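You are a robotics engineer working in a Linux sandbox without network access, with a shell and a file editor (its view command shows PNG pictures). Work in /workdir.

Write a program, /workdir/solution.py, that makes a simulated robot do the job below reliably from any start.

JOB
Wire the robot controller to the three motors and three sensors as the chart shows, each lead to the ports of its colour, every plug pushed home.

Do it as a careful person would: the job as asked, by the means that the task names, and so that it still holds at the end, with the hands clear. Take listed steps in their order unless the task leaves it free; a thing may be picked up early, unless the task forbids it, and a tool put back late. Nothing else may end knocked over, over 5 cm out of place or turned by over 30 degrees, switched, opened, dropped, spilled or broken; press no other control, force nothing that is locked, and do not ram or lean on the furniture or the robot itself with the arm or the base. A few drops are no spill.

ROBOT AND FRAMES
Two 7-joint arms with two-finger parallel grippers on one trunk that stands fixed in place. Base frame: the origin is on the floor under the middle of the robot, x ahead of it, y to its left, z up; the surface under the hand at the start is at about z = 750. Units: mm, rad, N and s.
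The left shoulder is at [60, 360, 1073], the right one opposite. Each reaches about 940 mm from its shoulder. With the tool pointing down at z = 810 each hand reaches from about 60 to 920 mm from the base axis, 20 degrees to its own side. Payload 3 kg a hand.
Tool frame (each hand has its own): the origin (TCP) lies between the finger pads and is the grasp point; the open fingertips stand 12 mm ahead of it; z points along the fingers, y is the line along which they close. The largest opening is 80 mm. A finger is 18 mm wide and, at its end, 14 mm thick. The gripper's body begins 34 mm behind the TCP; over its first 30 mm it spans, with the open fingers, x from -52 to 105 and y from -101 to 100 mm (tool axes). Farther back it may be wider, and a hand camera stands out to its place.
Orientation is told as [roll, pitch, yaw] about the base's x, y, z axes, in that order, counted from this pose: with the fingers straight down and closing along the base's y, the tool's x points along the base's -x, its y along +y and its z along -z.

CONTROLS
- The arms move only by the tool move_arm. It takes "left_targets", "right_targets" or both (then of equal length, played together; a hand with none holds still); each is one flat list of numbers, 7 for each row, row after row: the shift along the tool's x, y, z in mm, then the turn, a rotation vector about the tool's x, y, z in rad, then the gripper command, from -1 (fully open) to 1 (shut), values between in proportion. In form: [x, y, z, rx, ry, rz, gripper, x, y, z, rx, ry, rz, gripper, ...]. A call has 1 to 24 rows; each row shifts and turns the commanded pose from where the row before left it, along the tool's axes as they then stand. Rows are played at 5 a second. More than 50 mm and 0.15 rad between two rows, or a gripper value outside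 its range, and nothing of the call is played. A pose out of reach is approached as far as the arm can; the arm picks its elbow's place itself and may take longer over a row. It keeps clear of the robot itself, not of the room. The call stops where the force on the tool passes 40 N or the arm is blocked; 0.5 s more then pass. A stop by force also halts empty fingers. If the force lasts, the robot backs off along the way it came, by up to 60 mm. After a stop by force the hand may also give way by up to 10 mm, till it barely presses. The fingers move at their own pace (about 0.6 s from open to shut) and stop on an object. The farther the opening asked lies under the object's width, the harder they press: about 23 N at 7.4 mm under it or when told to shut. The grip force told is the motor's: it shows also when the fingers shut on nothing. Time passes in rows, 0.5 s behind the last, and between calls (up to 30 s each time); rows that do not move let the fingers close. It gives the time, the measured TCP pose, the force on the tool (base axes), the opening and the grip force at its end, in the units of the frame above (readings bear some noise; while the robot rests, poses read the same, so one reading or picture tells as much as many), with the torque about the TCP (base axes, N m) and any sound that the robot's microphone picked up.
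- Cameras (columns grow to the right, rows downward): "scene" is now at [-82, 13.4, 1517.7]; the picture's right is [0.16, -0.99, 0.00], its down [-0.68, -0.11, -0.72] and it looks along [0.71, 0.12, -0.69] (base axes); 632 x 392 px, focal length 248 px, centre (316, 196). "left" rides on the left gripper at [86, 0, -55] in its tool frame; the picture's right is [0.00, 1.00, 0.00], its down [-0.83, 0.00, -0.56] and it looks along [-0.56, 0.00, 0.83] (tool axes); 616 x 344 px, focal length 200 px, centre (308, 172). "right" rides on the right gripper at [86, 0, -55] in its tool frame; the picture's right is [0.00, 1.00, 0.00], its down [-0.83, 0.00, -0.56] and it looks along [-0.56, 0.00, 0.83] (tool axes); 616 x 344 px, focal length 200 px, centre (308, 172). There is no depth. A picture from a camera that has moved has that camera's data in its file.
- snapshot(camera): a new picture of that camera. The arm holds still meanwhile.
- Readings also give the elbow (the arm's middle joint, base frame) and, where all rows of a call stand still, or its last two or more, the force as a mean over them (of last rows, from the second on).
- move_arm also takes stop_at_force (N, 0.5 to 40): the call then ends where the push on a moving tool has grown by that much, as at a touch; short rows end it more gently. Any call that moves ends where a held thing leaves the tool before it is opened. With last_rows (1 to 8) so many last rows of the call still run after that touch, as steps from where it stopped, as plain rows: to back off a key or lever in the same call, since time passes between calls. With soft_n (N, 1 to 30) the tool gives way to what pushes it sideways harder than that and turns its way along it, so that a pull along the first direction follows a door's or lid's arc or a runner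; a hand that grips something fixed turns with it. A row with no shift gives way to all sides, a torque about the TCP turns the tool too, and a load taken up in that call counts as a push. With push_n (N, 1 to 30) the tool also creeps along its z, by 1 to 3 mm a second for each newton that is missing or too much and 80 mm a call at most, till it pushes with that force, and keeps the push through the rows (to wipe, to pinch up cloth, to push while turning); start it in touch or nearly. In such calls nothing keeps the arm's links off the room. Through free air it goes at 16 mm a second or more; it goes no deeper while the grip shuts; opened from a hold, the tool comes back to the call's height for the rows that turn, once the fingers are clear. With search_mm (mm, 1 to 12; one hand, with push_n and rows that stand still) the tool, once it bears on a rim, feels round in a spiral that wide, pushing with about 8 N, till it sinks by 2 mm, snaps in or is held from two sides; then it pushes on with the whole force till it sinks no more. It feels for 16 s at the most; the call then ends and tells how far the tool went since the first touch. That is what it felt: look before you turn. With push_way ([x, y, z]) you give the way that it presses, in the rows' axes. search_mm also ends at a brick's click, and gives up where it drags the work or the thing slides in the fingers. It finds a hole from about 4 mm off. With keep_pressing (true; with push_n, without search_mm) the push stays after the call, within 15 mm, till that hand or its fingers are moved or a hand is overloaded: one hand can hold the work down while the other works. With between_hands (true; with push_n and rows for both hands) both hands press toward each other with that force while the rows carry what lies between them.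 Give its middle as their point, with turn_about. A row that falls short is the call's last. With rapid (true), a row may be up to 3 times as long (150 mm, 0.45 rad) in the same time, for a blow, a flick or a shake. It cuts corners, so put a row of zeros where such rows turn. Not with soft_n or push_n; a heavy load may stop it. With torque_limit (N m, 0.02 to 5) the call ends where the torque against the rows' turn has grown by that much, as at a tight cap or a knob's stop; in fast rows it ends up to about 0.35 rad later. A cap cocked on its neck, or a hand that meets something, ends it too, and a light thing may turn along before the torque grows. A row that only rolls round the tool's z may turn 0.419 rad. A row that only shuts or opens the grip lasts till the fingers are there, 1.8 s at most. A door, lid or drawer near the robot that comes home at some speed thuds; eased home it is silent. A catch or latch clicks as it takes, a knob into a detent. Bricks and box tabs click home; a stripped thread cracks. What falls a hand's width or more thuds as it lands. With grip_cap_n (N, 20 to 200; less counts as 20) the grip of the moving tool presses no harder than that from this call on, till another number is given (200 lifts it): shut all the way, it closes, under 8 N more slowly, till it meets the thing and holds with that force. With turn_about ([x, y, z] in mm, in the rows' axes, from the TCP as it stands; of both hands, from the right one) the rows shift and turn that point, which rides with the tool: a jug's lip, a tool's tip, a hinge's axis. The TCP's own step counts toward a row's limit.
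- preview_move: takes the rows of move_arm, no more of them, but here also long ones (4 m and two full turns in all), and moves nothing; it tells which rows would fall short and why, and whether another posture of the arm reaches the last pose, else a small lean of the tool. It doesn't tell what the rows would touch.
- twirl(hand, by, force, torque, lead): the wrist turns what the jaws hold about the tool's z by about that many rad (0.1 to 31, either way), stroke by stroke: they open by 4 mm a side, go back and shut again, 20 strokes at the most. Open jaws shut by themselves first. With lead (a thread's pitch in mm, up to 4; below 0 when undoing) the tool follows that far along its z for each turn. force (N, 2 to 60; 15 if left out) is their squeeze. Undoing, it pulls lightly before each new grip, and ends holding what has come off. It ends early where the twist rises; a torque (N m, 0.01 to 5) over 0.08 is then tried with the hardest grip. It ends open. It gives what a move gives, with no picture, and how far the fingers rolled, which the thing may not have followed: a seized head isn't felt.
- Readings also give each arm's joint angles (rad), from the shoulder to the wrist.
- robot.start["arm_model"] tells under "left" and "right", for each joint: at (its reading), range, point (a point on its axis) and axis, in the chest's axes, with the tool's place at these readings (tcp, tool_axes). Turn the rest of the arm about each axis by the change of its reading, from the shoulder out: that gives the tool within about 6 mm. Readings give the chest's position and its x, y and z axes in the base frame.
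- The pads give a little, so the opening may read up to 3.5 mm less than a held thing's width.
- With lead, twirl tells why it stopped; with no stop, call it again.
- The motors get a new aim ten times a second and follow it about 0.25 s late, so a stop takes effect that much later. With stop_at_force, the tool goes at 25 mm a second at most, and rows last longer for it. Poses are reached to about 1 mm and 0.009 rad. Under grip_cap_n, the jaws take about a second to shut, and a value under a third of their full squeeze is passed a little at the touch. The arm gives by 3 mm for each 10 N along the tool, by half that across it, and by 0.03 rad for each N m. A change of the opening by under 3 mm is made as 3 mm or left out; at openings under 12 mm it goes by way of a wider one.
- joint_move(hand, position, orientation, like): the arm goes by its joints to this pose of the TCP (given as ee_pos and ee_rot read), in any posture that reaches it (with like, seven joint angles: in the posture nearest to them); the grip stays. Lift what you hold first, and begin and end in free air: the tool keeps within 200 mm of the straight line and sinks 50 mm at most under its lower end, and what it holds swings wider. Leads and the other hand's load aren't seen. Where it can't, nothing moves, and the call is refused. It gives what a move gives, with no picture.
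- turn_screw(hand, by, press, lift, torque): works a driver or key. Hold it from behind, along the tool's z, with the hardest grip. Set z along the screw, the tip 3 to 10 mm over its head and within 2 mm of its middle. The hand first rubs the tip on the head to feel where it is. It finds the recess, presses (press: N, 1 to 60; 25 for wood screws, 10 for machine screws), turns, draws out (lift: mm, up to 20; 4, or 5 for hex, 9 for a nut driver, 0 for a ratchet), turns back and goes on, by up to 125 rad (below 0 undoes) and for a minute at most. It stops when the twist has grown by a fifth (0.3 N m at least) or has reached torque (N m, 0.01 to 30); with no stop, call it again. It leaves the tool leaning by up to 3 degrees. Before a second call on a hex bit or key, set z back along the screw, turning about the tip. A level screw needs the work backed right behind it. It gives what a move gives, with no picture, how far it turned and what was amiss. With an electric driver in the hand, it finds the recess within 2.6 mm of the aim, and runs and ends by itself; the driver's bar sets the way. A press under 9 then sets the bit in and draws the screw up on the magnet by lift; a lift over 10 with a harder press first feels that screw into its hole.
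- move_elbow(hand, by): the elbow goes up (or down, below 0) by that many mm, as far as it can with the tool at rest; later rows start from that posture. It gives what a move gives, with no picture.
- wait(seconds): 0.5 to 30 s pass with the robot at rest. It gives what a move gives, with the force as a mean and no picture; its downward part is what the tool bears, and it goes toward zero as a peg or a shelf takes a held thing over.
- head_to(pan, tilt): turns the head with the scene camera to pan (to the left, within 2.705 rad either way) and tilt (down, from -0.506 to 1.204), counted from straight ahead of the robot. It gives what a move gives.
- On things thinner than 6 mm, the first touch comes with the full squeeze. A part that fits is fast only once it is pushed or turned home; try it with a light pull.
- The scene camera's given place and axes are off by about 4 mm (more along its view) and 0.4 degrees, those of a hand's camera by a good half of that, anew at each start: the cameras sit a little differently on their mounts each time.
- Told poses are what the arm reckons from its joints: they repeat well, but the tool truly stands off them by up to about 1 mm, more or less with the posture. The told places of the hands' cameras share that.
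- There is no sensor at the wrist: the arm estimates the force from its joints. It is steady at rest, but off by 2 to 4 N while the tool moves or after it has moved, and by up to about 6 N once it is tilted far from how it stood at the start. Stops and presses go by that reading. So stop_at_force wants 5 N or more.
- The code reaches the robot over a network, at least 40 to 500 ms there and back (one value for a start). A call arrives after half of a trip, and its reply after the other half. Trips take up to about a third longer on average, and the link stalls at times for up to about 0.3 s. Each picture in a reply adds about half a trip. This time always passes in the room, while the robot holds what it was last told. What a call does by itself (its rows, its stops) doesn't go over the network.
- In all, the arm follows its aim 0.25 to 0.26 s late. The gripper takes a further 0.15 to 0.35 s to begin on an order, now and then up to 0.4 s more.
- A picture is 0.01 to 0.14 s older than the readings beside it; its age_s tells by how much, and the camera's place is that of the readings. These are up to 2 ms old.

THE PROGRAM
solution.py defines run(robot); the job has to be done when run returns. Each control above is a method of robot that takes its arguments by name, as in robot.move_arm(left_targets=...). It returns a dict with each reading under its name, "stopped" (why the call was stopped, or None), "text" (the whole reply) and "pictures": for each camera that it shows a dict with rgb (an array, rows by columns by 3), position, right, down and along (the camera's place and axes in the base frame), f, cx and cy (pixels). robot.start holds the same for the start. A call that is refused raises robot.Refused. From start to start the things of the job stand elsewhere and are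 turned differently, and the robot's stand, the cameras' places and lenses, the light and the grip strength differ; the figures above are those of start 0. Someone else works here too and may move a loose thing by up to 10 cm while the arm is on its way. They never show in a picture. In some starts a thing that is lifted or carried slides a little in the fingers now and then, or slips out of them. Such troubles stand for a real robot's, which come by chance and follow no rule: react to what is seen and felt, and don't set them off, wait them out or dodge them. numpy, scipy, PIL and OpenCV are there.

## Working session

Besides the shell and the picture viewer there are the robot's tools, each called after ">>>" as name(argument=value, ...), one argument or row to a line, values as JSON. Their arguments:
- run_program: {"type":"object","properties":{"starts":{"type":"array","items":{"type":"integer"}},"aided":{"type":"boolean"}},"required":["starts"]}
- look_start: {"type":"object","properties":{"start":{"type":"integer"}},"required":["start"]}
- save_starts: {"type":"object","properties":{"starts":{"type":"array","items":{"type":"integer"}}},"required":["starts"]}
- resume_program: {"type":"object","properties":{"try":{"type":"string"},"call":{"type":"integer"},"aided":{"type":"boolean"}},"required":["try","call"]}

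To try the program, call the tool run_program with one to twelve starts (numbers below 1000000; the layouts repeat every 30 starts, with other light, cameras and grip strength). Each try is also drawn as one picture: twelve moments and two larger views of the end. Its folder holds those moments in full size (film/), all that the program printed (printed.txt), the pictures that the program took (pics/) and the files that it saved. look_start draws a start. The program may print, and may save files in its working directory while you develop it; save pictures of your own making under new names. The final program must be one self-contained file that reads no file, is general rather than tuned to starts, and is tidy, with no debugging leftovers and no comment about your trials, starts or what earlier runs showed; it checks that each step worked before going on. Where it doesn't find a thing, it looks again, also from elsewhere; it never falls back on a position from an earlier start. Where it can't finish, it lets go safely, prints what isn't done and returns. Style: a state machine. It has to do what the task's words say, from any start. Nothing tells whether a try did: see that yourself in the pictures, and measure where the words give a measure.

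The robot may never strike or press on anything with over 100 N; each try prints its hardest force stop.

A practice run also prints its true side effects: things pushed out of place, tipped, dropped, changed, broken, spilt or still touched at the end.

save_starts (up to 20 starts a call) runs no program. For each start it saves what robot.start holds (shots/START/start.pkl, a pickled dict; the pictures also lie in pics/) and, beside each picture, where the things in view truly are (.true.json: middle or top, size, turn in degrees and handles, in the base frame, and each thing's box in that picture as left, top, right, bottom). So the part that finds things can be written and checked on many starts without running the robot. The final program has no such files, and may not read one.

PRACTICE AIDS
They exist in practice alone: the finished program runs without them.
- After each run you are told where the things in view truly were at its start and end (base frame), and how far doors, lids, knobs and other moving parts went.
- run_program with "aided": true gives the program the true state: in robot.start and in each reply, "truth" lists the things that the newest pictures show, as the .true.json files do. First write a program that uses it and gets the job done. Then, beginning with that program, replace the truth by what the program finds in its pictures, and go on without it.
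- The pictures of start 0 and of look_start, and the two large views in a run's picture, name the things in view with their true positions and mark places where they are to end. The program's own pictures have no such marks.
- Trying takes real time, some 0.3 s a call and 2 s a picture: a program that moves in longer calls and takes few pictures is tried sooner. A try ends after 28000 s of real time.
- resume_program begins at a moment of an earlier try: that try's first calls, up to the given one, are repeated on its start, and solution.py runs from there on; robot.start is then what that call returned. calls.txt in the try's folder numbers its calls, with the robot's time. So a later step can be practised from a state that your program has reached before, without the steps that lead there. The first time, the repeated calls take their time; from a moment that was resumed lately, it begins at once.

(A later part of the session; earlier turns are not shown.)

View /workdir/v/a.png

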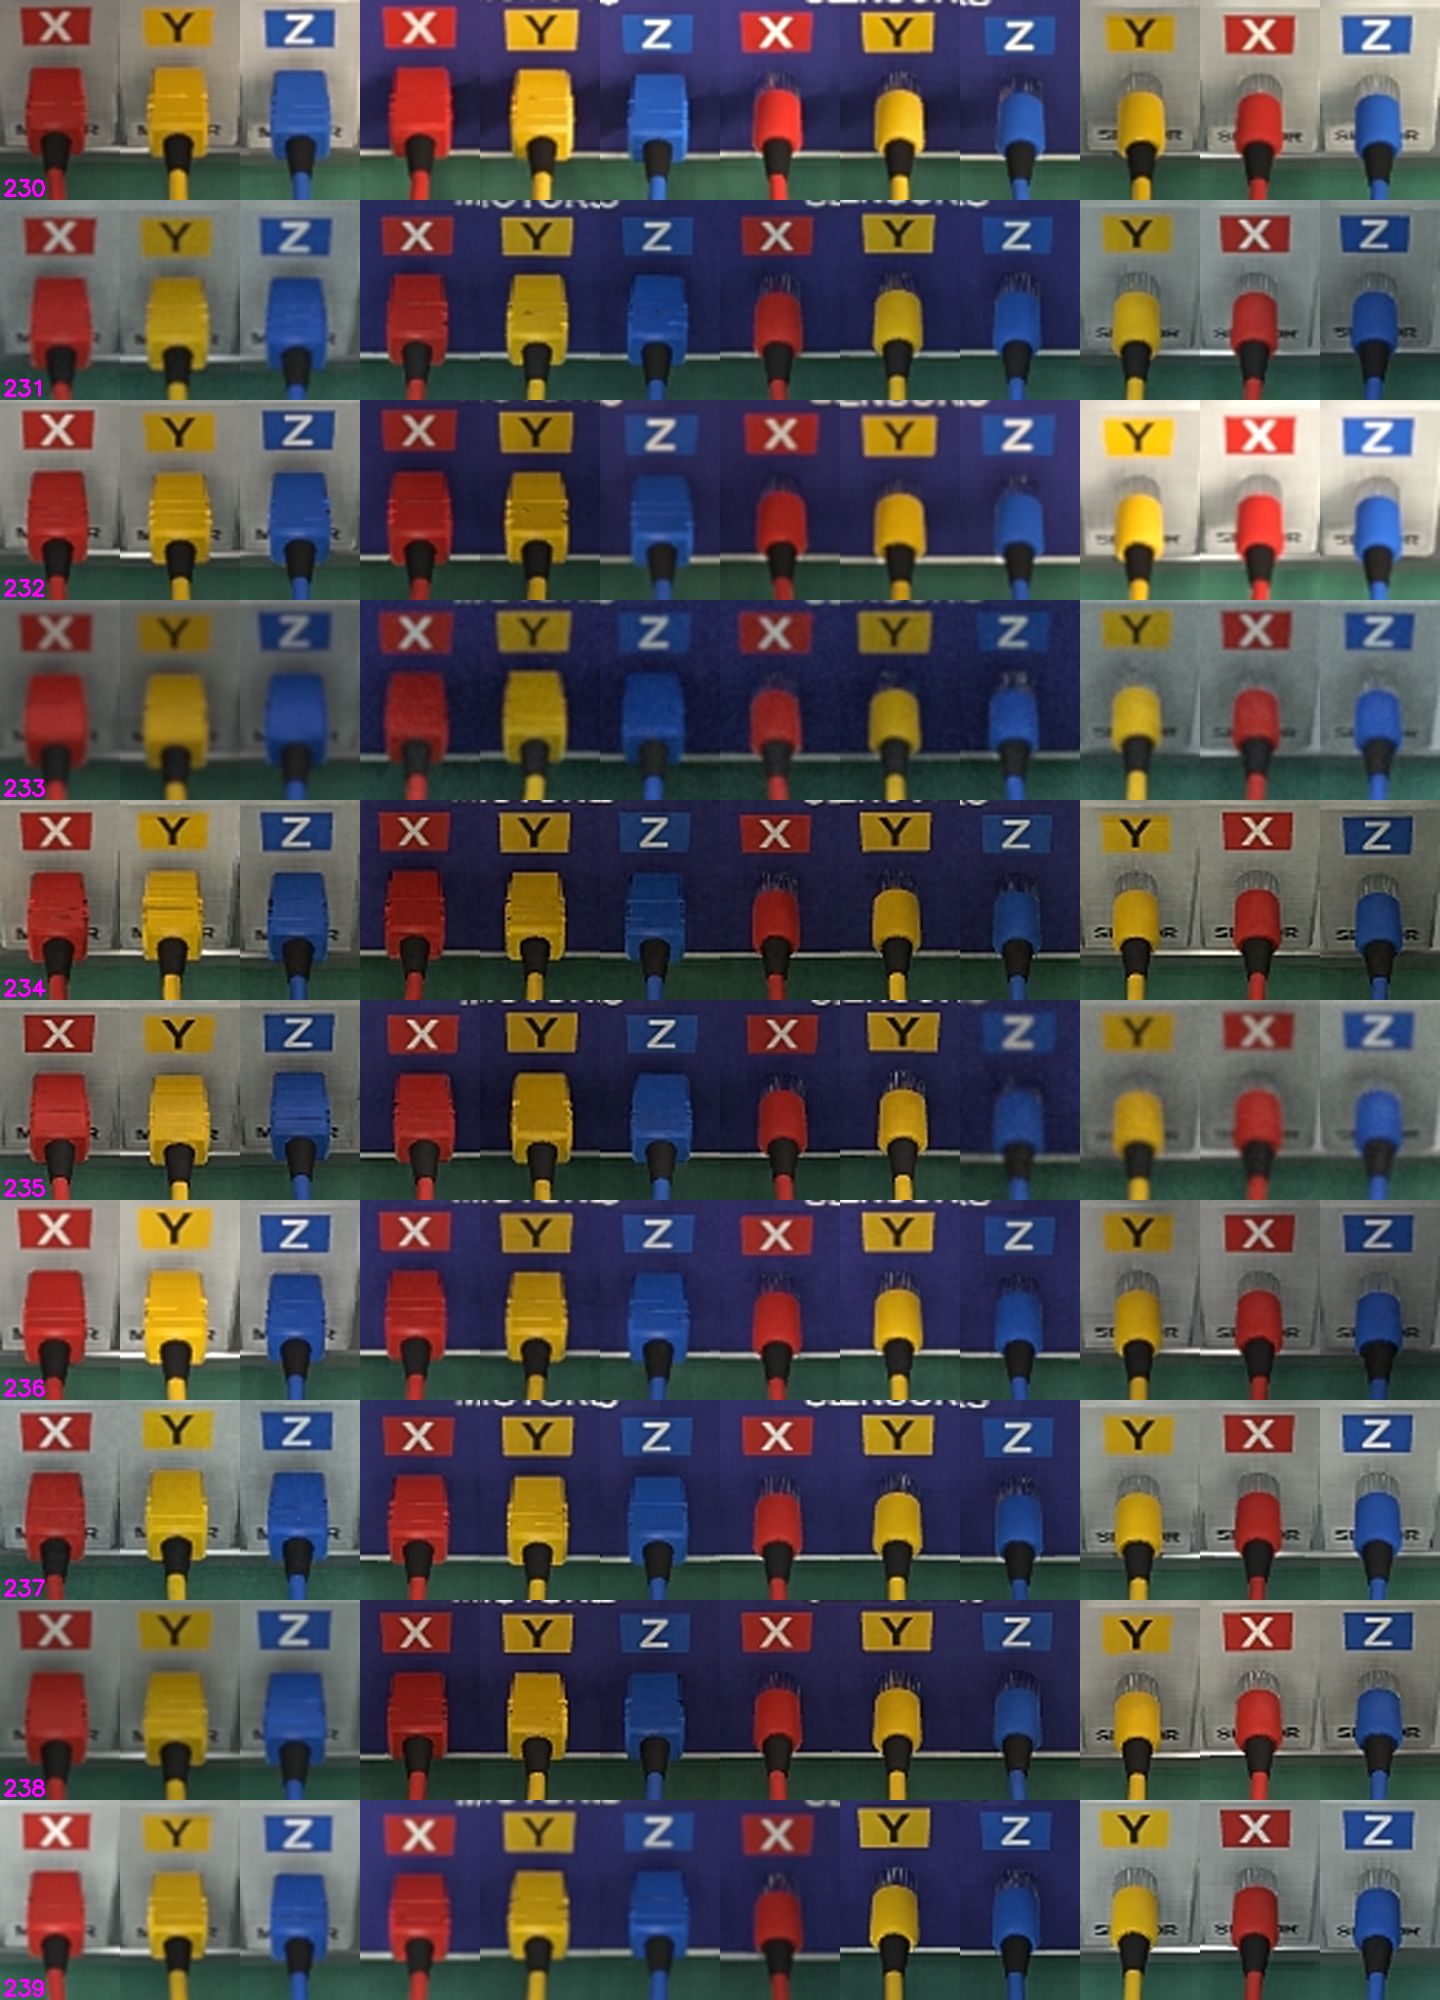

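>>> run_program(
  starts=[240,241,242,243,244,245,246,247,248,249],
)

```text
start 240: the program ran to its end; ended at 1944 s after 838 calls; force stops 0; side effects: none; picture: runs/041_start240/film.png
truly, at the start (base frame, mm): red motor lead middle [607.0, 486.0, 753.0]; red motor plug middle [732.0, 463.0, 757.0], turned -111.0 degrees; red motor plug middle [716.0, 422.0, 757.0], turned -111.0 degrees; yellow motor lead middle [563.0, 356.0, 753.0]; yellow motor plug middle [685.0, 323.0, 757.0], turned -115.0 degrees; yellow motor plug middle [667.0, 283.0, 757.0], turned -115.0 degrees; blue motor lead middle [557.0, 213.0, 753.0]; blue motor plug middle [680.0, 180.0, 757.0], turned -115.0 degrees; blue motor plug middle [661.0, 140.0, 757.0], turned -115.0 degrees; red sensor lead middle [618.0, 27.0, 753.0]; red sensor plug middle [731.0, 85.0, 757.0], turned -73.0 degrees; red sensor plug middle [744.0, 43.0, 757.0], turned -73.0 degrees; yellow sensor lead middle [577.0, -117.0, 756.0]; yellow sensor plug middle [688.0, -55.0, 758.0], turned -66.0 degrees; yellow sensor plug middle [701.0, -92.0, 758.0], turned -70.0 degrees; blue sensor lead middle [579.0, -112.0, 754.0]
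truly, at the end (base frame, mm): red motor lead middle [675.0, 318.0, 777.0]; red motor plug middle [780.0, 446.0, 795.0], turned -90.0 degrees; red motor plug middle [780.0, 191.0, 795.0], turned -90.0 degrees; yellow motor lead middle [668.0, 264.0, 774.0]; yellow motor plug middle [780.0, 371.0, 795.0], turned -90.0 degrees; yellow motor plug middle [780.0, 157.0, 795.0], turned -90.0 degrees; blue motor lead middle [664.0, 210.0, 773.0]; blue motor plug middle [780.0, 296.0, 795.0], turned -90.0 degrees; blue motor plug middle [780.0, 123.0, 795.0], turned -90.0 degrees; red sensor lead middle [674.0, -34.0, 773.0]; red sensor plug middle [780.0, 89.0, 795.0], turned -90.0 degrees; red sensor plug middle [780.0, -159.0, 795.0], turned -90.0 degrees; yellow sensor lead middle [677.0, -18.0, 772.0]; yellow sensor plug middle [780.0, 55.0, 795.0], turned -90.0 degrees; yellow sensor plug middle [780.0, -84.0, 795.0], turned -90.0 degrees; blue sensor lead middle [678.0, -101.0, 776.0]

start 241: the program ran to its end; ended at 1705 s after 893 calls; force stops 0; side effects: none; picture: runs/041_start241/film.png
truly, at the start (base frame, mm): red motor lead middle [588.0, 371.0, 753.0]; red motor plug middle [713.0, 352.0, 757.0], turned -109.0 degrees; red motor plug middle [699.0, 310.0, 757.0], turned -109.0 degrees; yellow motor lead middle [572.0, 292.0, 753.0]; yellow motor plug middle [692.0, 251.0, 757.0], turned -119.0 degrees; yellow motor plug middle [670.0, 212.0, 757.0], turned -119.0 degrees; blue motor lead middle [613.0, 193.0, 753.0]; blue motor plug middle [740.0, 171.0, 757.0], turned -117.0 degrees; blue motor plug middle [720.0, 131.0, 757.0], turned -117.0 degrees; red sensor lead middle [598.0, 46.0, 753.0]; red sensor plug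 middle [722.0, 77.0, 757.0], turned -85.0 degrees; red sensor plug middle [725.0, 34.0, 757.0], turned -85.0 degrees; yellow sensor lead middle [595.0, -94.0, 753.0]; yellow sensor plug middle [709.0, -36.0, 757.0], turned -73.0 degrees; yellow sensor plug middle [722.0, -78.0, 757.0], turned -73.0 degrees; blue sensor lead middle [613.0, -247.0, 753.0]
truly, at the end (base frame, mm): red motor lead middle [675.0, 268.0, 777.0]; red motor plug middle [780.0, 395.0, 795.0], turned -90.0 degrees; red motor plug middle [780.0, 141.0, 795.0], turned -91.0 degrees; yellow motor lead middle [668.0, 213.0, 775.0]; yellow motor plug middle [780.0, 320.0, 795.0], turned -89.0 degrees; yellow motor plug middle [780.0, 107.0, 795.0], turned -91.0 degrees; blue motor lead middle [664.0, 154.0, 773.0]; blue motor plug middle [780.0, 245.0, 795.0], turned -90.0 degrees; blue motor plug middle [780.0, 73.0, 795.0], turned -90.0 degrees; red sensor lead middle [674.0, -85.0, 773.0]; red sensor plug middle [780.0, 38.0, 795.0], turned -89.0 degrees; yellow sensor lead middle [660.0, -63.0, 773.0]; yellow sensor plug middle [780.0, 5.0, 795.0], turned -90.0 degrees; yellow sensor plug middle [780.0, -134.0, 795.0], turned -90.0 degrees; blue sensor lead middle [675.0, -156.0, 775.0]; blue sensor plug middle [780.0, -29.0, 795.0], turned -90.0 degrees

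start 242: the program ran to its end; ended at 1816 s after 1008 calls; force stops 0; side effects: none; picture: runs/041_start242/film.png
truly, at the start (base frame, mm): red motor lead middle [525.0, 314.0, 754.0]; red motor plug middle [654.0, 339.0, 757.0], turned -92.0 degrees; red motor plug middle [646.0, 292.0, 758.0], turned -86.0 degrees; yellow motor lead middle [558.0, 252.0, 754.0]; yellow motor plug middle [682.0, 234.0, 757.0], turned -108.0 degrees; yellow motor plug middle [671.0, 191.0, 757.0], turned -110.0 degrees; blue motor lead middle [571.0, 5.0, 757.0]; blue motor plug middle [670.0, 87.0, 757.0], turned -57.0 degrees; blue motor plug middle [686.0, 51.0, 759.0], turned -57.0 degrees; red sensor lead middle [529.0, -55.0, 755.0]; red sensor plug middle [643.0, 8.0, 758.0], turned -70.0 degrees; red sensor plug middle [657.0, -48.0, 758.0], turned -76.0 degrees; yellow sensor lead middle [621.0, -37.0, 754.0]; yellow sensor plug middle [748.0, -46.0, 757.0], turned -106.0 degrees; yellow sensor plug middle [737.0, -88.0, 757.0], turned -105.0 degrees; blue sensor lead middle [564.0, -279.0, 753.0]
truly, at the end (base frame, mm): red motor lead middle [676.0, 267.0, 774.0]; red motor plug middle [780.0, 396.0, 795.0], turned -90.0 degrees; red motor plug middle [780.0, 141.0, 795.0], turned -90.0 degrees; yellow motor lead middle [668.0, 215.0, 774.0]; yellow motor plug middle [780.0, 320.0, 795.0], turned -90.0 degrees; yellow motor plug middle [780.0, 107.0, 795.0], turned -91.0 degrees; blue motor lead middle [675.0, 137.0, 771.0]; blue motor plug middle [780.0, 245.0, 795.0], turned -90.0 degrees; blue motor plug middle [780.0, 73.0, 795.0], turned -90.0 degrees; red sensor lead middle [675.0, -83.0, 773.0]; red sensor plug middle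 [780.0, 39.0, 795.0], turned -90.0 degrees; yellow sensor lead middle [662.0, -52.0, 773.0]; yellow sensor plug middle [780.0, 5.0, 795.0], turned -90.0 degrees; yellow sensor plug middle [780.0, -134.0, 795.0], turned -90.0 degrees; blue sensor lead middle [675.0, -156.0, 775.0]; blue sensor plug middle [780.0, -29.0, 795.0], turned -90.0 degrees

start 243: the program ran to its end; ended at 1515 s after 791 calls; force stops 0; side effects: none; picture: runs/041_start243/film.png
truly, at the start (base frame, mm): red motor lead middle [462.0, 208.0, 753.0]; red motor plug middle [587.0, 234.0, 757.0], turned -88.0 degrees; red motor plug middle [588.0, 190.0, 757.0], turned -88.0 degrees; yellow motor lead middle [567.0, 178.0, 754.0]; yellow motor plug middle [690.0, 164.0, 757.0], turned -102.0 degrees; yellow motor plug middle [680.0, 121.0, 757.0], turned -102.0 degrees; blue motor lead middle [571.0, 63.0, 753.0]; blue motor plug middle [698.0, 76.0, 757.0], turned -94.0 degrees; blue motor plug middle [694.0, 32.0, 757.0], turned -94.0 degrees; red sensor lead middle [562.0, -231.0, 755.0]; red sensor plug middle [658.0, -146.0, 757.0], turned -59.0 degrees; red sensor plug middle [681.0, -185.0, 758.0], turned -58.0 degrees; yellow sensor lead middle [535.0, -262.0, 754.0]; yellow sensor plug middle [661.0, -286.0, 757.0], turned -111.0 degrees; yellow sensor plug middle [637.0, -341.0, 757.0], turned -122.0 degrees; blue sensor lead middle [568.0, -398.0, 753.0]
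truly, at the end (base frame, mm): red motor lead middle [625.0, 118.0, 775.0]; red motor plug middle [730.0, 246.0, 795.0], turned -90.0 degrees; red motor plug middle [730.0, -9.0, 795.0], turned -90.0 degrees; yellow motor lead middle [620.0, 70.0, 773.0]; yellow motor plug middle [730.0, 170.0, 795.0], turned -89.0 degrees; yellow motor plug middle [730.0, -43.0, 795.0], turned -90.0 degrees; blue motor lead middle [614.0, 7.0, 772.0]; blue motor plug middle [730.0, 95.0, 795.0], turned -90.0 degrees; blue motor plug middle [730.0, -77.0, 795.0], turned -90.0 degrees; red sensor lead middle [641.0, -215.0, 773.0]; red sensor plug middle [730.0, -111.0, 795.0], turned -90.0 degrees; red sensor plug middle [730.0, -359.0, 795.0], turned -90.0 degrees; yellow sensor lead middle [632.0, -226.0, 778.0]; yellow sensor plug middle [730.0, -145.0, 795.0], turned -90.0 degrees; blue sensor lead middle [623.0, -306.0, 785.0]; blue sensor plug middle [730.0, -179.0, 795.0], turned -90.0 degrees

start 244: the program ran to its end; ended at 1626 s after 877 calls; force stops 0; side effects: none; picture: runs/041_start244/film.png
truly, at the start (base frame, mm): red motor lead middle [612.0, 271.0, 753.0]; red motor plug middle [733.0, 310.0, 757.0], turned -82.0 degrees; red motor plug middle [739.0, 267.0, 757.0], turned -82.0 degrees; yellow motor lead middle [552.0, 170.0, 753.0]; yellow motor plug middle [676.0, 195.0, 757.0], turned -89.0 degrees; yellow motor plug middle [677.0, 151.0, 757.0], turned -89.0 degrees; blue motor lead middle [557.0, 3.0, 753.0]; blue motor plug middle [676.0, 43.0, 757.0], turned -82.0 degrees; blue motor plug middle [684.0, 0.0, 757.0], turned -83.0 degrees; red sensor lead middle [539.0, -52.0, 755.0]; red sensor plug middle [665.0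, -77.0, 757.0], turned -109.0 degrees; red sensor plug middle [653.0, -93.0, 757.0], turned -95.0 degrees; yellow sensor lead middle [479.0, -105.0, 753.0]; yellow sensor plug middle [607.0, -110.0, 757.0], turned -102.0 degrees; yellow sensor plug middle [597.0, -153.0, 757.0], turned -102.0 degrees; blue sensor lead middle [538.0, -354.0, 753.0]
truly, at the end (base frame, mm): red motor lead middle [675.0, 218.0, 777.0]; red motor plug middle [780.0, 346.0, 795.0], turned -90.0 degrees; red motor plug middle [780.0, 91.0, 795.0], turned -91.0 degrees; yellow motor lead middle [668.0, 164.0, 774.0]; yellow motor plug middle [780.0, 271.0, 795.0], turned -90.0 degrees; yellow motor plug middle [780.0, 57.0, 795.0], turned -90.0 degrees; blue motor lead middle [664.0, 110.0, 772.0]; blue motor plug middle [780.0, 195.0, 795.0], turned -90.0 degrees; blue motor plug middle [780.0, 23.0, 795.0], turned -90.0 degrees; red sensor lead middle [674.0, -135.0, 773.0]; red sensor plug middle [780.0, -11.0, 795.0], turned -90.0 degrees; yellow sensor lead middle [660.0, -113.0, 772.0]; yellow sensor plug middle [780.0, -45.0, 795.0], turned -90.0 degrees; blue sensor lead middle [675.0, -205.0, 775.0]; blue sensor plug middle [780.0, -79.0, 795.0], turned -90.0 degrees; blue sensor plug middle [780.0, -334.0, 795.0], turned -91.0 degrees

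start 245: the program ran to its end; ended at 1606 s after 846 calls; force stops 0; side effects: none; picture: runs/041_start245/film.png
truly, at the start (base frame, mm): red motor lead middle [609.0, 519.0, 753.0]; red motor plug middle [729.0, 479.0, 757.0], turned -119.0 degrees; red motor plug middle [708.0, 440.0, 757.0], turned -119.0 degrees; yellow motor lead middle [543.0, 282.0, 753.0]; yellow motor plug middle [669.0, 298.0, 757.0], turned -93.0 degrees; yellow motor plug middle [667.0, 254.0, 757.0], turned -93.0 degrees; blue motor lead middle [536.0, 135.0, 753.0]; blue motor plug middle [656.0, 175.0, 757.0], turned -82.0 degrees; blue motor plug middle [663.0, 132.0, 757.0], turned -82.0 degrees; red sensor lead middle [591.0, 60.0, 753.0]; red sensor plug middle [720.0, 65.0, 757.0], turned -96.0 degrees; red sensor plug middle [711.0, 22.0, 757.0], turned -92.0 degrees; yellow sensor lead middle [511.0, -2.0, 754.0]; yellow sensor plug middle [618.0, 63.0, 758.0], turned -74.0 degrees; yellow sensor plug middle [645.0, -5.0, 757.0], turned -84.0 degrees; blue sensor lead middle [545.0, -115.0, 753.0]
truly, at the end (base frame, mm): red motor lead middle [675.0, 318.0, 776.0]; red motor plug middle [780.0, 446.0, 795.0], turned -90.0 degrees; red motor plug middle [780.0, 191.0, 795.0], turned -90.0 degrees; yellow motor lead middle [668.0, 264.0, 774.0]; yellow motor plug middle [780.0, 371.0, 795.0], turned -90.0 degrees; yellow motor plug middle [780.0, 157.0, 795.0], turned -91.0 degrees; blue motor lead middle [663.0, 210.0, 772.0]; blue motor plug middle [780.0, 296.0, 795.0], turned -90.0 degrees; blue motor plug middle [780.0, 123.0, 795.0], turned -90.0 degrees; red sensor lead middle [674.0, -35.0, 773.0]; red sensor plug middle [780.0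, 89.0, 795.0], turned -90.0 degrees; red sensor plug middle [780.0, -159.0, 795.0], turned -90.0 degrees; yellow sensor lead middle [661.0, -13.0, 772.0]; yellow sensor plug middle [780.0, 55.0, 795.0], turned -90.0 degrees; yellow sensor plug middle [780.0, -84.0, 794.0], turned -90.0 degrees; blue sensor lead middle [675.0, -105.0, 775.0]

start 246: the program ran to its end; ended at 1675 s after 880 calls; force stops 0; side effects: none; picture: runs/041_start246/film.png
truly, at the start (base frame, mm): red motor lead middle [524.0, 319.0, 753.0]; red motor plug middle [646.0, 284.0, 757.0], turned -116.0 degrees; red motor plug middle [626.0, 244.0, 757.0], turned -116.0 degrees; yellow motor lead middle [470.0, 57.0, 755.0]; yellow motor plug middle [577.0, 117.0, 757.0], turned -75.0 degrees; yellow motor plug middle [600.0, 73.0, 757.0], turned -76.0 degrees; blue motor lead middle [470.0, 17.0, 754.0]; blue motor plug middle [596.0, 3.0, 757.0], turned -106.0 degrees; blue motor plug middle [584.0, -38.0, 757.0], turned -104.0 degrees; red sensor lead middle [425.0, -138.0, 753.0]; red sensor plug middle [550.0, -116.0, 757.0], turned -90.0 degrees; red sensor plug middle [551.0, -160.0, 757.0], turned -92.0 degrees; yellow sensor lead middle [436.0, -183.0, 755.0]; yellow sensor plug middle [562.0, -217.0, 757.0], turned -112.0 degrees; yellow sensor plug middle [540.0, -252.0, 757.0], turned -114.0 degrees; blue sensor lead middle [459.0, -392.0, 753.0]
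truly, at the end (base frame, mm): red motor lead middle [575.0, 118.0, 777.0]; red motor plug middle [680.0, 246.0, 795.0], turned -90.0 degrees; red motor plug middle [680.0, -9.0, 795.0], turned -90.0 degrees; yellow motor lead middle [568.0, 63.0, 775.0]; yellow motor plug middle [680.0, 171.0, 795.0], turned -90.0 degrees; yellow motor plug middle [680.0, -43.0, 795.0], turned -90.0 degrees; blue motor lead middle [564.0, 11.0, 773.0]; blue motor plug middle [680.0, 96.0, 795.0], turned -90.0 degrees; blue motor plug middle [680.0, -77.0, 795.0], turned -90.0 degrees; red sensor lead middle [574.0, -235.0, 774.0]; red sensor plug middle [680.0, -111.0, 795.0], turned -90.0 degrees; red sensor plug middle [680.0, -359.0, 795.0], turned -90.0 degrees; yellow sensor lead middle [561.0, -213.0, 773.0]; yellow sensor plug middle [680.0, -145.0, 795.0], turned -90.0 degrees; yellow sensor plug middle [680.0, -284.0, 795.0], turned -90.0 degrees; blue sensor lead middle [575.0, -306.0, 776.0]

start 247: the program ran to its end; ended at 1607 s after 888 calls; force stops 0; side effects: none; picture: runs/041_start247/film.png
truly, at the start (base frame, mm): red motor lead middle [562.0, 309.0, 753.0]; red motor plug middle [685.0, 340.0, 757.0], turned -86.0 degrees; red motor plug middle [688.0, 296.0, 757.0], turned -86.0 degrees; yellow motor lead middle [573.0, 230.0, 753.0]; yellow motor plug middle [700.0, 228.0, 757.0], turned -101.0 degrees; yellow motor plug middle [691.0, 185.0, 757.0], turned -101.0 degrees; blue motor lead middle [626.0, 163.0, 753.0]; blue motor plug middle [751.0, 127.0, 757.0], turned -129.0 degrees; blue motor plug middle [723.0, 93.0, 757.0], turned -129.0 degrees; red sensor lead middle [568.0, -73.0, 753.0]; red sensor plug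 middle [691.0, -42.0, 757.0], turned -86.0 degrees; red sensor plug middle [695.0, -85.0, 757.0], turned -86.0 degrees; yellow sensor lead middle [554.0, -192.0, 753.0]; yellow sensor plug middle [682.0, -186.0, 757.0], turned -97.0 degrees; yellow sensor plug middle [676.0, -229.0, 757.0], turned -97.0 degrees; blue sensor lead middle [478.0, -233.0, 753.0]
truly, at the end (base frame, mm): red motor lead middle [675.0, 218.0, 776.0]; red motor plug middle [780.0, 345.0, 795.0], turned -90.0 degrees; red motor plug middle [780.0, 91.0, 795.0], turned -90.0 degrees; yellow motor lead middle [668.0, 164.0, 774.0]; yellow motor plug middle [780.0, 271.0, 795.0], turned -90.0 degrees; yellow motor plug middle [780.0, 57.0, 795.0], turned -91.0 degrees; blue motor lead middle [665.0, 98.0, 773.0]; blue motor plug middle [780.0, 195.0, 795.0], turned -90.0 degrees; blue motor plug middle [780.0, 23.0, 795.0], turned -90.0 degrees; red sensor lead middle [674.0, -135.0, 773.0]; red sensor plug middle [780.0, -11.0, 795.0], turned -90.0 degrees; red sensor plug middle [780.0, -259.0, 795.0], turned -90.0 degrees; yellow sensor lead middle [661.0, -114.0, 773.0]; yellow sensor plug middle [780.0, -45.0, 795.0], turned -90.0 degrees; yellow sensor plug middle [780.0, -184.0, 795.0], turned -90.0 degrees; blue sensor lead middle [675.0, -205.0, 775.0]

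start 248: the program ran to its end; ended at 1584 s after 782 calls; force stops 0; side effects: none; picture: runs/041_start248/film.png
truly, at the start (base frame, mm): red motor lead middle [554.0, 300.0, 755.0]; red motor plug middle [669.0, 353.0, 757.0], turned -70.0 degrees; red motor plug middle [677.0, 321.0, 757.0], turned -72.0 degrees; yellow motor lead middle [522.0, 246.0, 753.0]; yellow motor plug middle [647.0, 238.0, 757.0], turned -102.0 degrees; yellow motor plug middle [642.0, 203.0, 757.0], turned -100.0 degrees; blue motor lead middle [497.0, 41.0, 753.0]; blue motor plug middle [619.0, 61.0, 757.0], turned -87.0 degrees; blue motor plug middle [624.0, 34.0, 757.0], turned -86.0 degrees; red sensor lead middle [575.0, -36.0, 753.0]; red sensor plug middle [697.0, -71.0, 757.0], turned -114.0 degrees; red sensor plug middle [678.0, -111.0, 757.0], turned -115.0 degrees; yellow sensor lead middle [468.0, -128.0, 753.0]; yellow sensor plug middle [595.0, -135.0, 757.0], turned -103.0 degrees; yellow sensor plug middle [585.0, -178.0, 757.0], turned -103.0 degrees; blue sensor lead middle [488.0, -303.0, 753.0]
truly, at the end (base frame, mm): red motor lead middle [625.0, 218.0, 777.0]; red motor plug middle [730.0, 346.0, 795.0], turned -90.0 degrees; red motor plug middle [730.0, 91.0, 795.0], turned -90.0 degrees; yellow motor lead middle [618.0, 164.0, 775.0]; yellow motor plug middle [730.0, 271.0, 795.0], turned -90.0 degrees; yellow motor plug middle [730.0, 57.0, 795.0], turned -90.0 degrees; blue motor lead middle [614.0, 110.0, 773.0]; blue motor plug middle [730.0, 196.0, 795.0], turned -90.0 degrees; blue motor plug middle [730.0, 23.0, 795.0], turned -90.0 degrees; red sensor lead middle [624.0, -134.0, 774.0]; red sensor plug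 middle [730.0, -11.0, 795.0], turned -90.0 degrees; yellow sensor lead middle [611.0, -113.0, 773.0]; yellow sensor plug middle [730.0, -45.0, 795.0], turned -90.0 degrees; yellow sensor plug middle [730.0, -184.0, 795.0], turned -90.0 degrees; blue sensor lead middle [625.0, -205.0, 775.0]; blue sensor plug middle [730.0, -79.0, 795.0], turned -90.0 degrees

start 249: the program ran to its end; ended at 1496 s after 827 calls; force stops 1, the hardest at 40 N; side effects: none; picture: runs/041_start249/film.png
truly, at the start (base frame, mm): red motor lead middle [537.0, 284.0, 753.0]; red motor plug middle [662.0, 260.0, 757.0], turned -111.0 degrees; red motor plug middle [646.0, 219.0, 757.0], turned -111.0 degrees; yellow motor lead middle [450.0, 27.0, 753.0]; yellow motor plug middle [570.0, 69.0, 757.0], turned -81.0 degrees; yellow motor plug middle [577.0, 26.0, 757.0], turned -81.0 degrees; blue motor lead middle [571.0, -7.0, 753.0]; blue motor plug middle [682.0, 59.0, 757.0], turned -75.0 degrees; blue motor plug middle [693.0, 16.0, 757.0], turned -75.0 degrees; red sensor lead middle [552.0, -88.0, 753.0]; red sensor plug middle [674.0, -49.0, 757.0], turned -82.0 degrees; red sensor plug middle [680.0, -92.0, 757.0], turned -82.0 degrees; yellow sensor lead middle [489.0, -265.0, 753.0]; yellow sensor plug middle [610.0, -223.0, 757.0], turned -81.0 degrees; yellow sensor plug middle [617.0, -266.0, 757.0], turned -81.0 degrees; blue sensor lead middle [444.0, -382.0, 753.0]
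truly, at the end (base frame, mm): red motor lead middle [625.0, 118.0, 777.0]; red motor plug middle [730.0, 246.0, 795.0], turned -90.0 degrees; red motor plug middle [730.0, -9.0, 795.0], turned -90.0 degrees; yellow motor lead middle [619.0, 63.0, 774.0]; yellow motor plug middle [730.0, 170.0, 795.0], turned -90.0 degrees; yellow motor plug middle [730.0, -43.0, 795.0], turned -90.0 degrees; blue motor lead middle [615.0, 3.0, 773.0]; blue motor plug middle [730.0, 95.0, 795.0], turned -90.0 degrees; blue motor plug middle [730.0, -77.0, 795.0], turned -90.0 degrees; red sensor lead middle [624.0, -235.0, 774.0]; red sensor plug middle [730.0, -111.0, 795.0], turned -90.0 degrees; red sensor plug middle [730.0, -359.0, 795.0], turned -90.0 degrees; yellow sensor lead middle [611.0, -213.0, 773.0]; yellow sensor plug middle [730.0, -145.0, 795.0], turned -90.0 degrees; yellow sensor plug middle [730.0, -284.0, 795.0], turned -90.0 degrees; blue sensor lead middle [625.0, -305.0, 776.0]
```

```bash
cd /workdir && cat runs/041_start*/printed.txt; python fin.py 41; echo; cat runs/0{39,40,41}_start*/calls.txt | sed -E 's/^[0-9]+ [0-9.]+ s //' | cut -c1-100 | sort | uniq -c | sort -rn | head; cmp solution.py old/final_039.py && cmp solution.py runs/041_start249/solution.py && echo same; grep -n "#" solution.py | grep -v -- "----" | head; python -m pyflakes solution.py 2>&1 | head -3
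```

```text
240 rmD  0.1 ymD  0.1 bmD -0.0 rmC -0.1 ymC  0.1 bmC  0.3 rsC -0.2 ysC  0.1 bsC  0.3 ysD  0.3 rsD  0.2 bsD  0.1
241 rmD  0.4 ymD  0.5 bmD  0.0 rmC  0.8 ymC  0.8 bmC  0.4 rsC  0.4 ysC  0.2 bsC  0.2 ysD -0.4 rsD  0.1 bsD -0.4
242 rmD  0.3 ymD  0.1 bmD  0.4 rmC  0.7 ymC  0.3 bmC  0.8 rsC  0.3 ysC  0.3 bsC -0.3 ysD -0.2 rsD  0.0 bsD -0.2
243 rmD  0.3 ymD  0.3 bmD -0.1 rmC  0.2 ymC  0.2 bmC  0.1 rsC  0.1 ysC  0.1 bsC  0.3 ysD -0.2 rsD -0.0 bsD -0.1
244 rmD -0.1 ymD -0.4 bmD -0.1 rmC -0.4 ymC  0.1 bmC  0.4 rsC -0.3 ysC  0.1 bsC  0.2 ysD -0.0 rsD  0.3 bsD  0.2
245 rmD -0.3 ymD -0.7 bmD -0.4 rmC  0.3 ymC  0.0 bmC  0.6 rsC  0.5 ysC  0.4 bsC  0.4 ysD -0.5 rsD -0.0 bsD -0.4
246 rmD -0.2 ymD -0.7 bmD -0.3 rmC -0.0 ymC -0.2 bmC  0.4 rsC -0.1 ysC -0.1 bsC  0.2 ysD -0.4 rsD -0.1 bsD -0.4
247 rmD -0.3 ymD -0.5 bmD -0.1 rmC  0.5 ymC  0.2 bmC  0.3 rsC  0.1 ysC -0.1 bsC -0.0 ysD -0.6 rsD -0.2 bsD -0.3
248 rmD -0.1 ymD -0.5 bmD -0.6 rmC -0.2 ymC  0.1 bmC  0.4 rsC -0.1 ysC -0.0 bsC  0.2 ysD -0.3 rsD -0.1 bsD -0.4
249 rmD  0.3 ymD  0.1 bmD -0.1 rmC  0.1 ymC  0.2 bmC  0.4 rsC -0.1 ysC  0.3 bsC  0.1 ysD -0.4 rsD -0.1 bsD -0.6

  16779 move_arm
   9714 snapshot
     15 joint_move
same
866:# The fingers land at way[0], slide on to way[-1], shut, and draw the plug back by retreat.
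867:# Then the hand lays it down at goal or, where there is no goal, takes it to the port.
python3.13: No module named pyflakes
```

View /workdir/v/a.png

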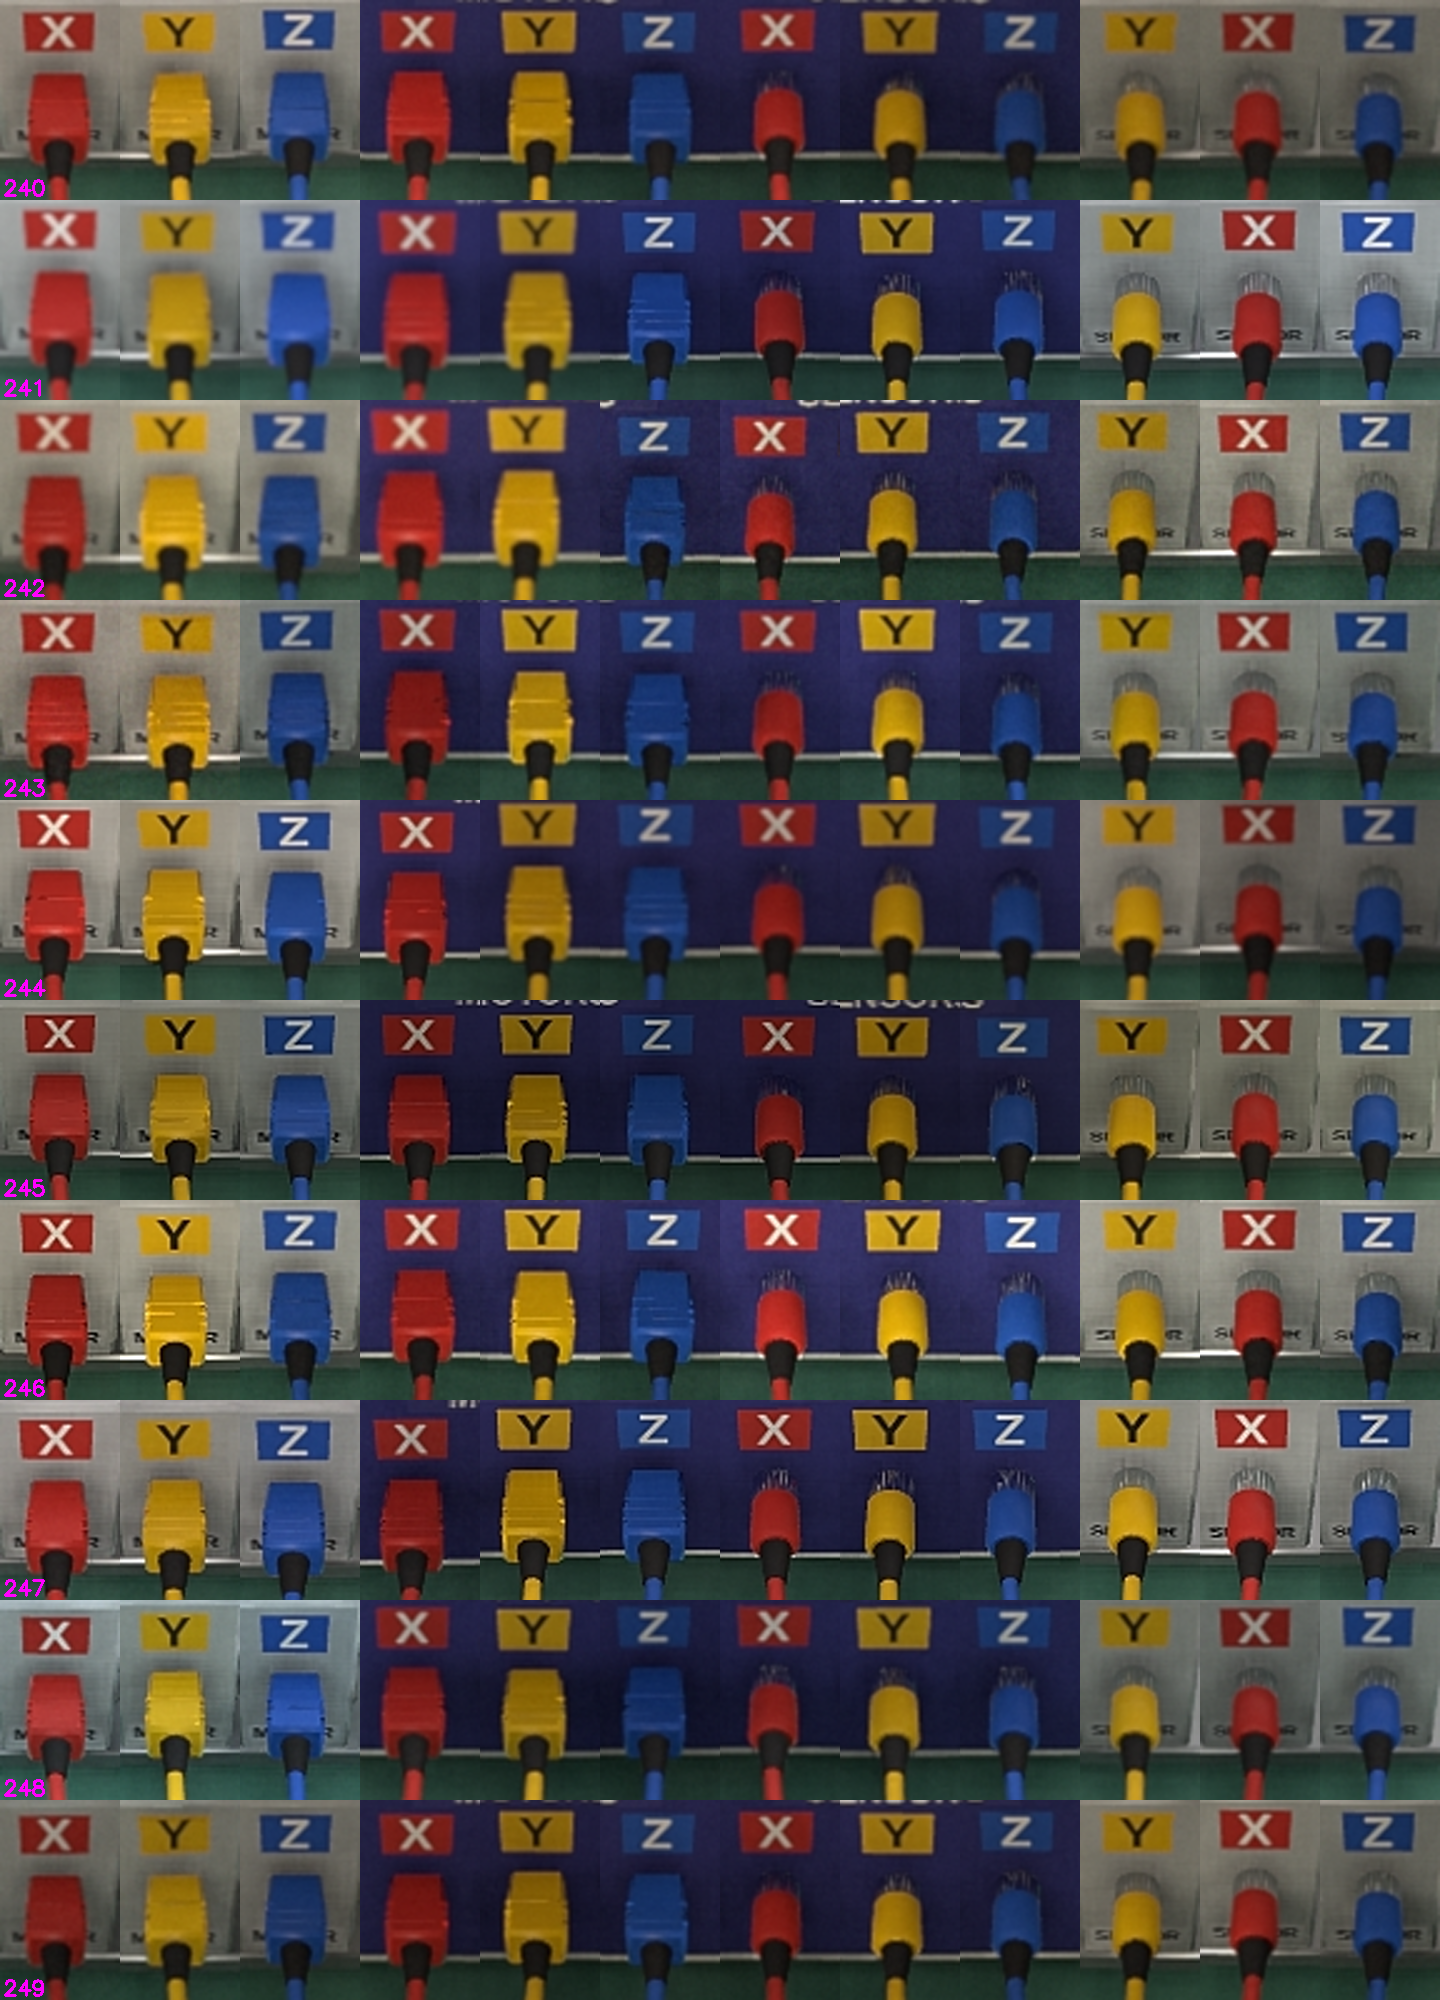

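```bash
cd /workdir && for r in 031 032 033 034 035 036; do n=$(ls -d runs/${r}_start* 2>/dev/null | wc -l); s=$(grep -l "(slip)" runs/${r}_start*/printed.txt 2>/dev/null | wc -l); p=$(grep -l "pop" runs/${r}_start*/printed.txt 2>/dev/null | wc -l); t=$(grep -l "thud" runs/${r}_start*/printed.txt 2>/dev/null | wc -l); echo "$r tries $n slip $s pop $p thud $t"; done; grep -l "(slip)" runs/*/printed.txt | wc -l; cmp solution.py old/final_039.py && echo final in place
```

```text
031 tries 10 slip 1 pop 0 thud 0
032 tries 1 slip 0 pop 0 thud 0
033 tries 10 slip 0 pop 0 thud 0
034 tries 10 slip 1 pop 1 thud 0
035 tries 1 slip 0 pop 0 thud 0
036 tries 10 slip 1 pop 0 thud 0
10
final in place
```

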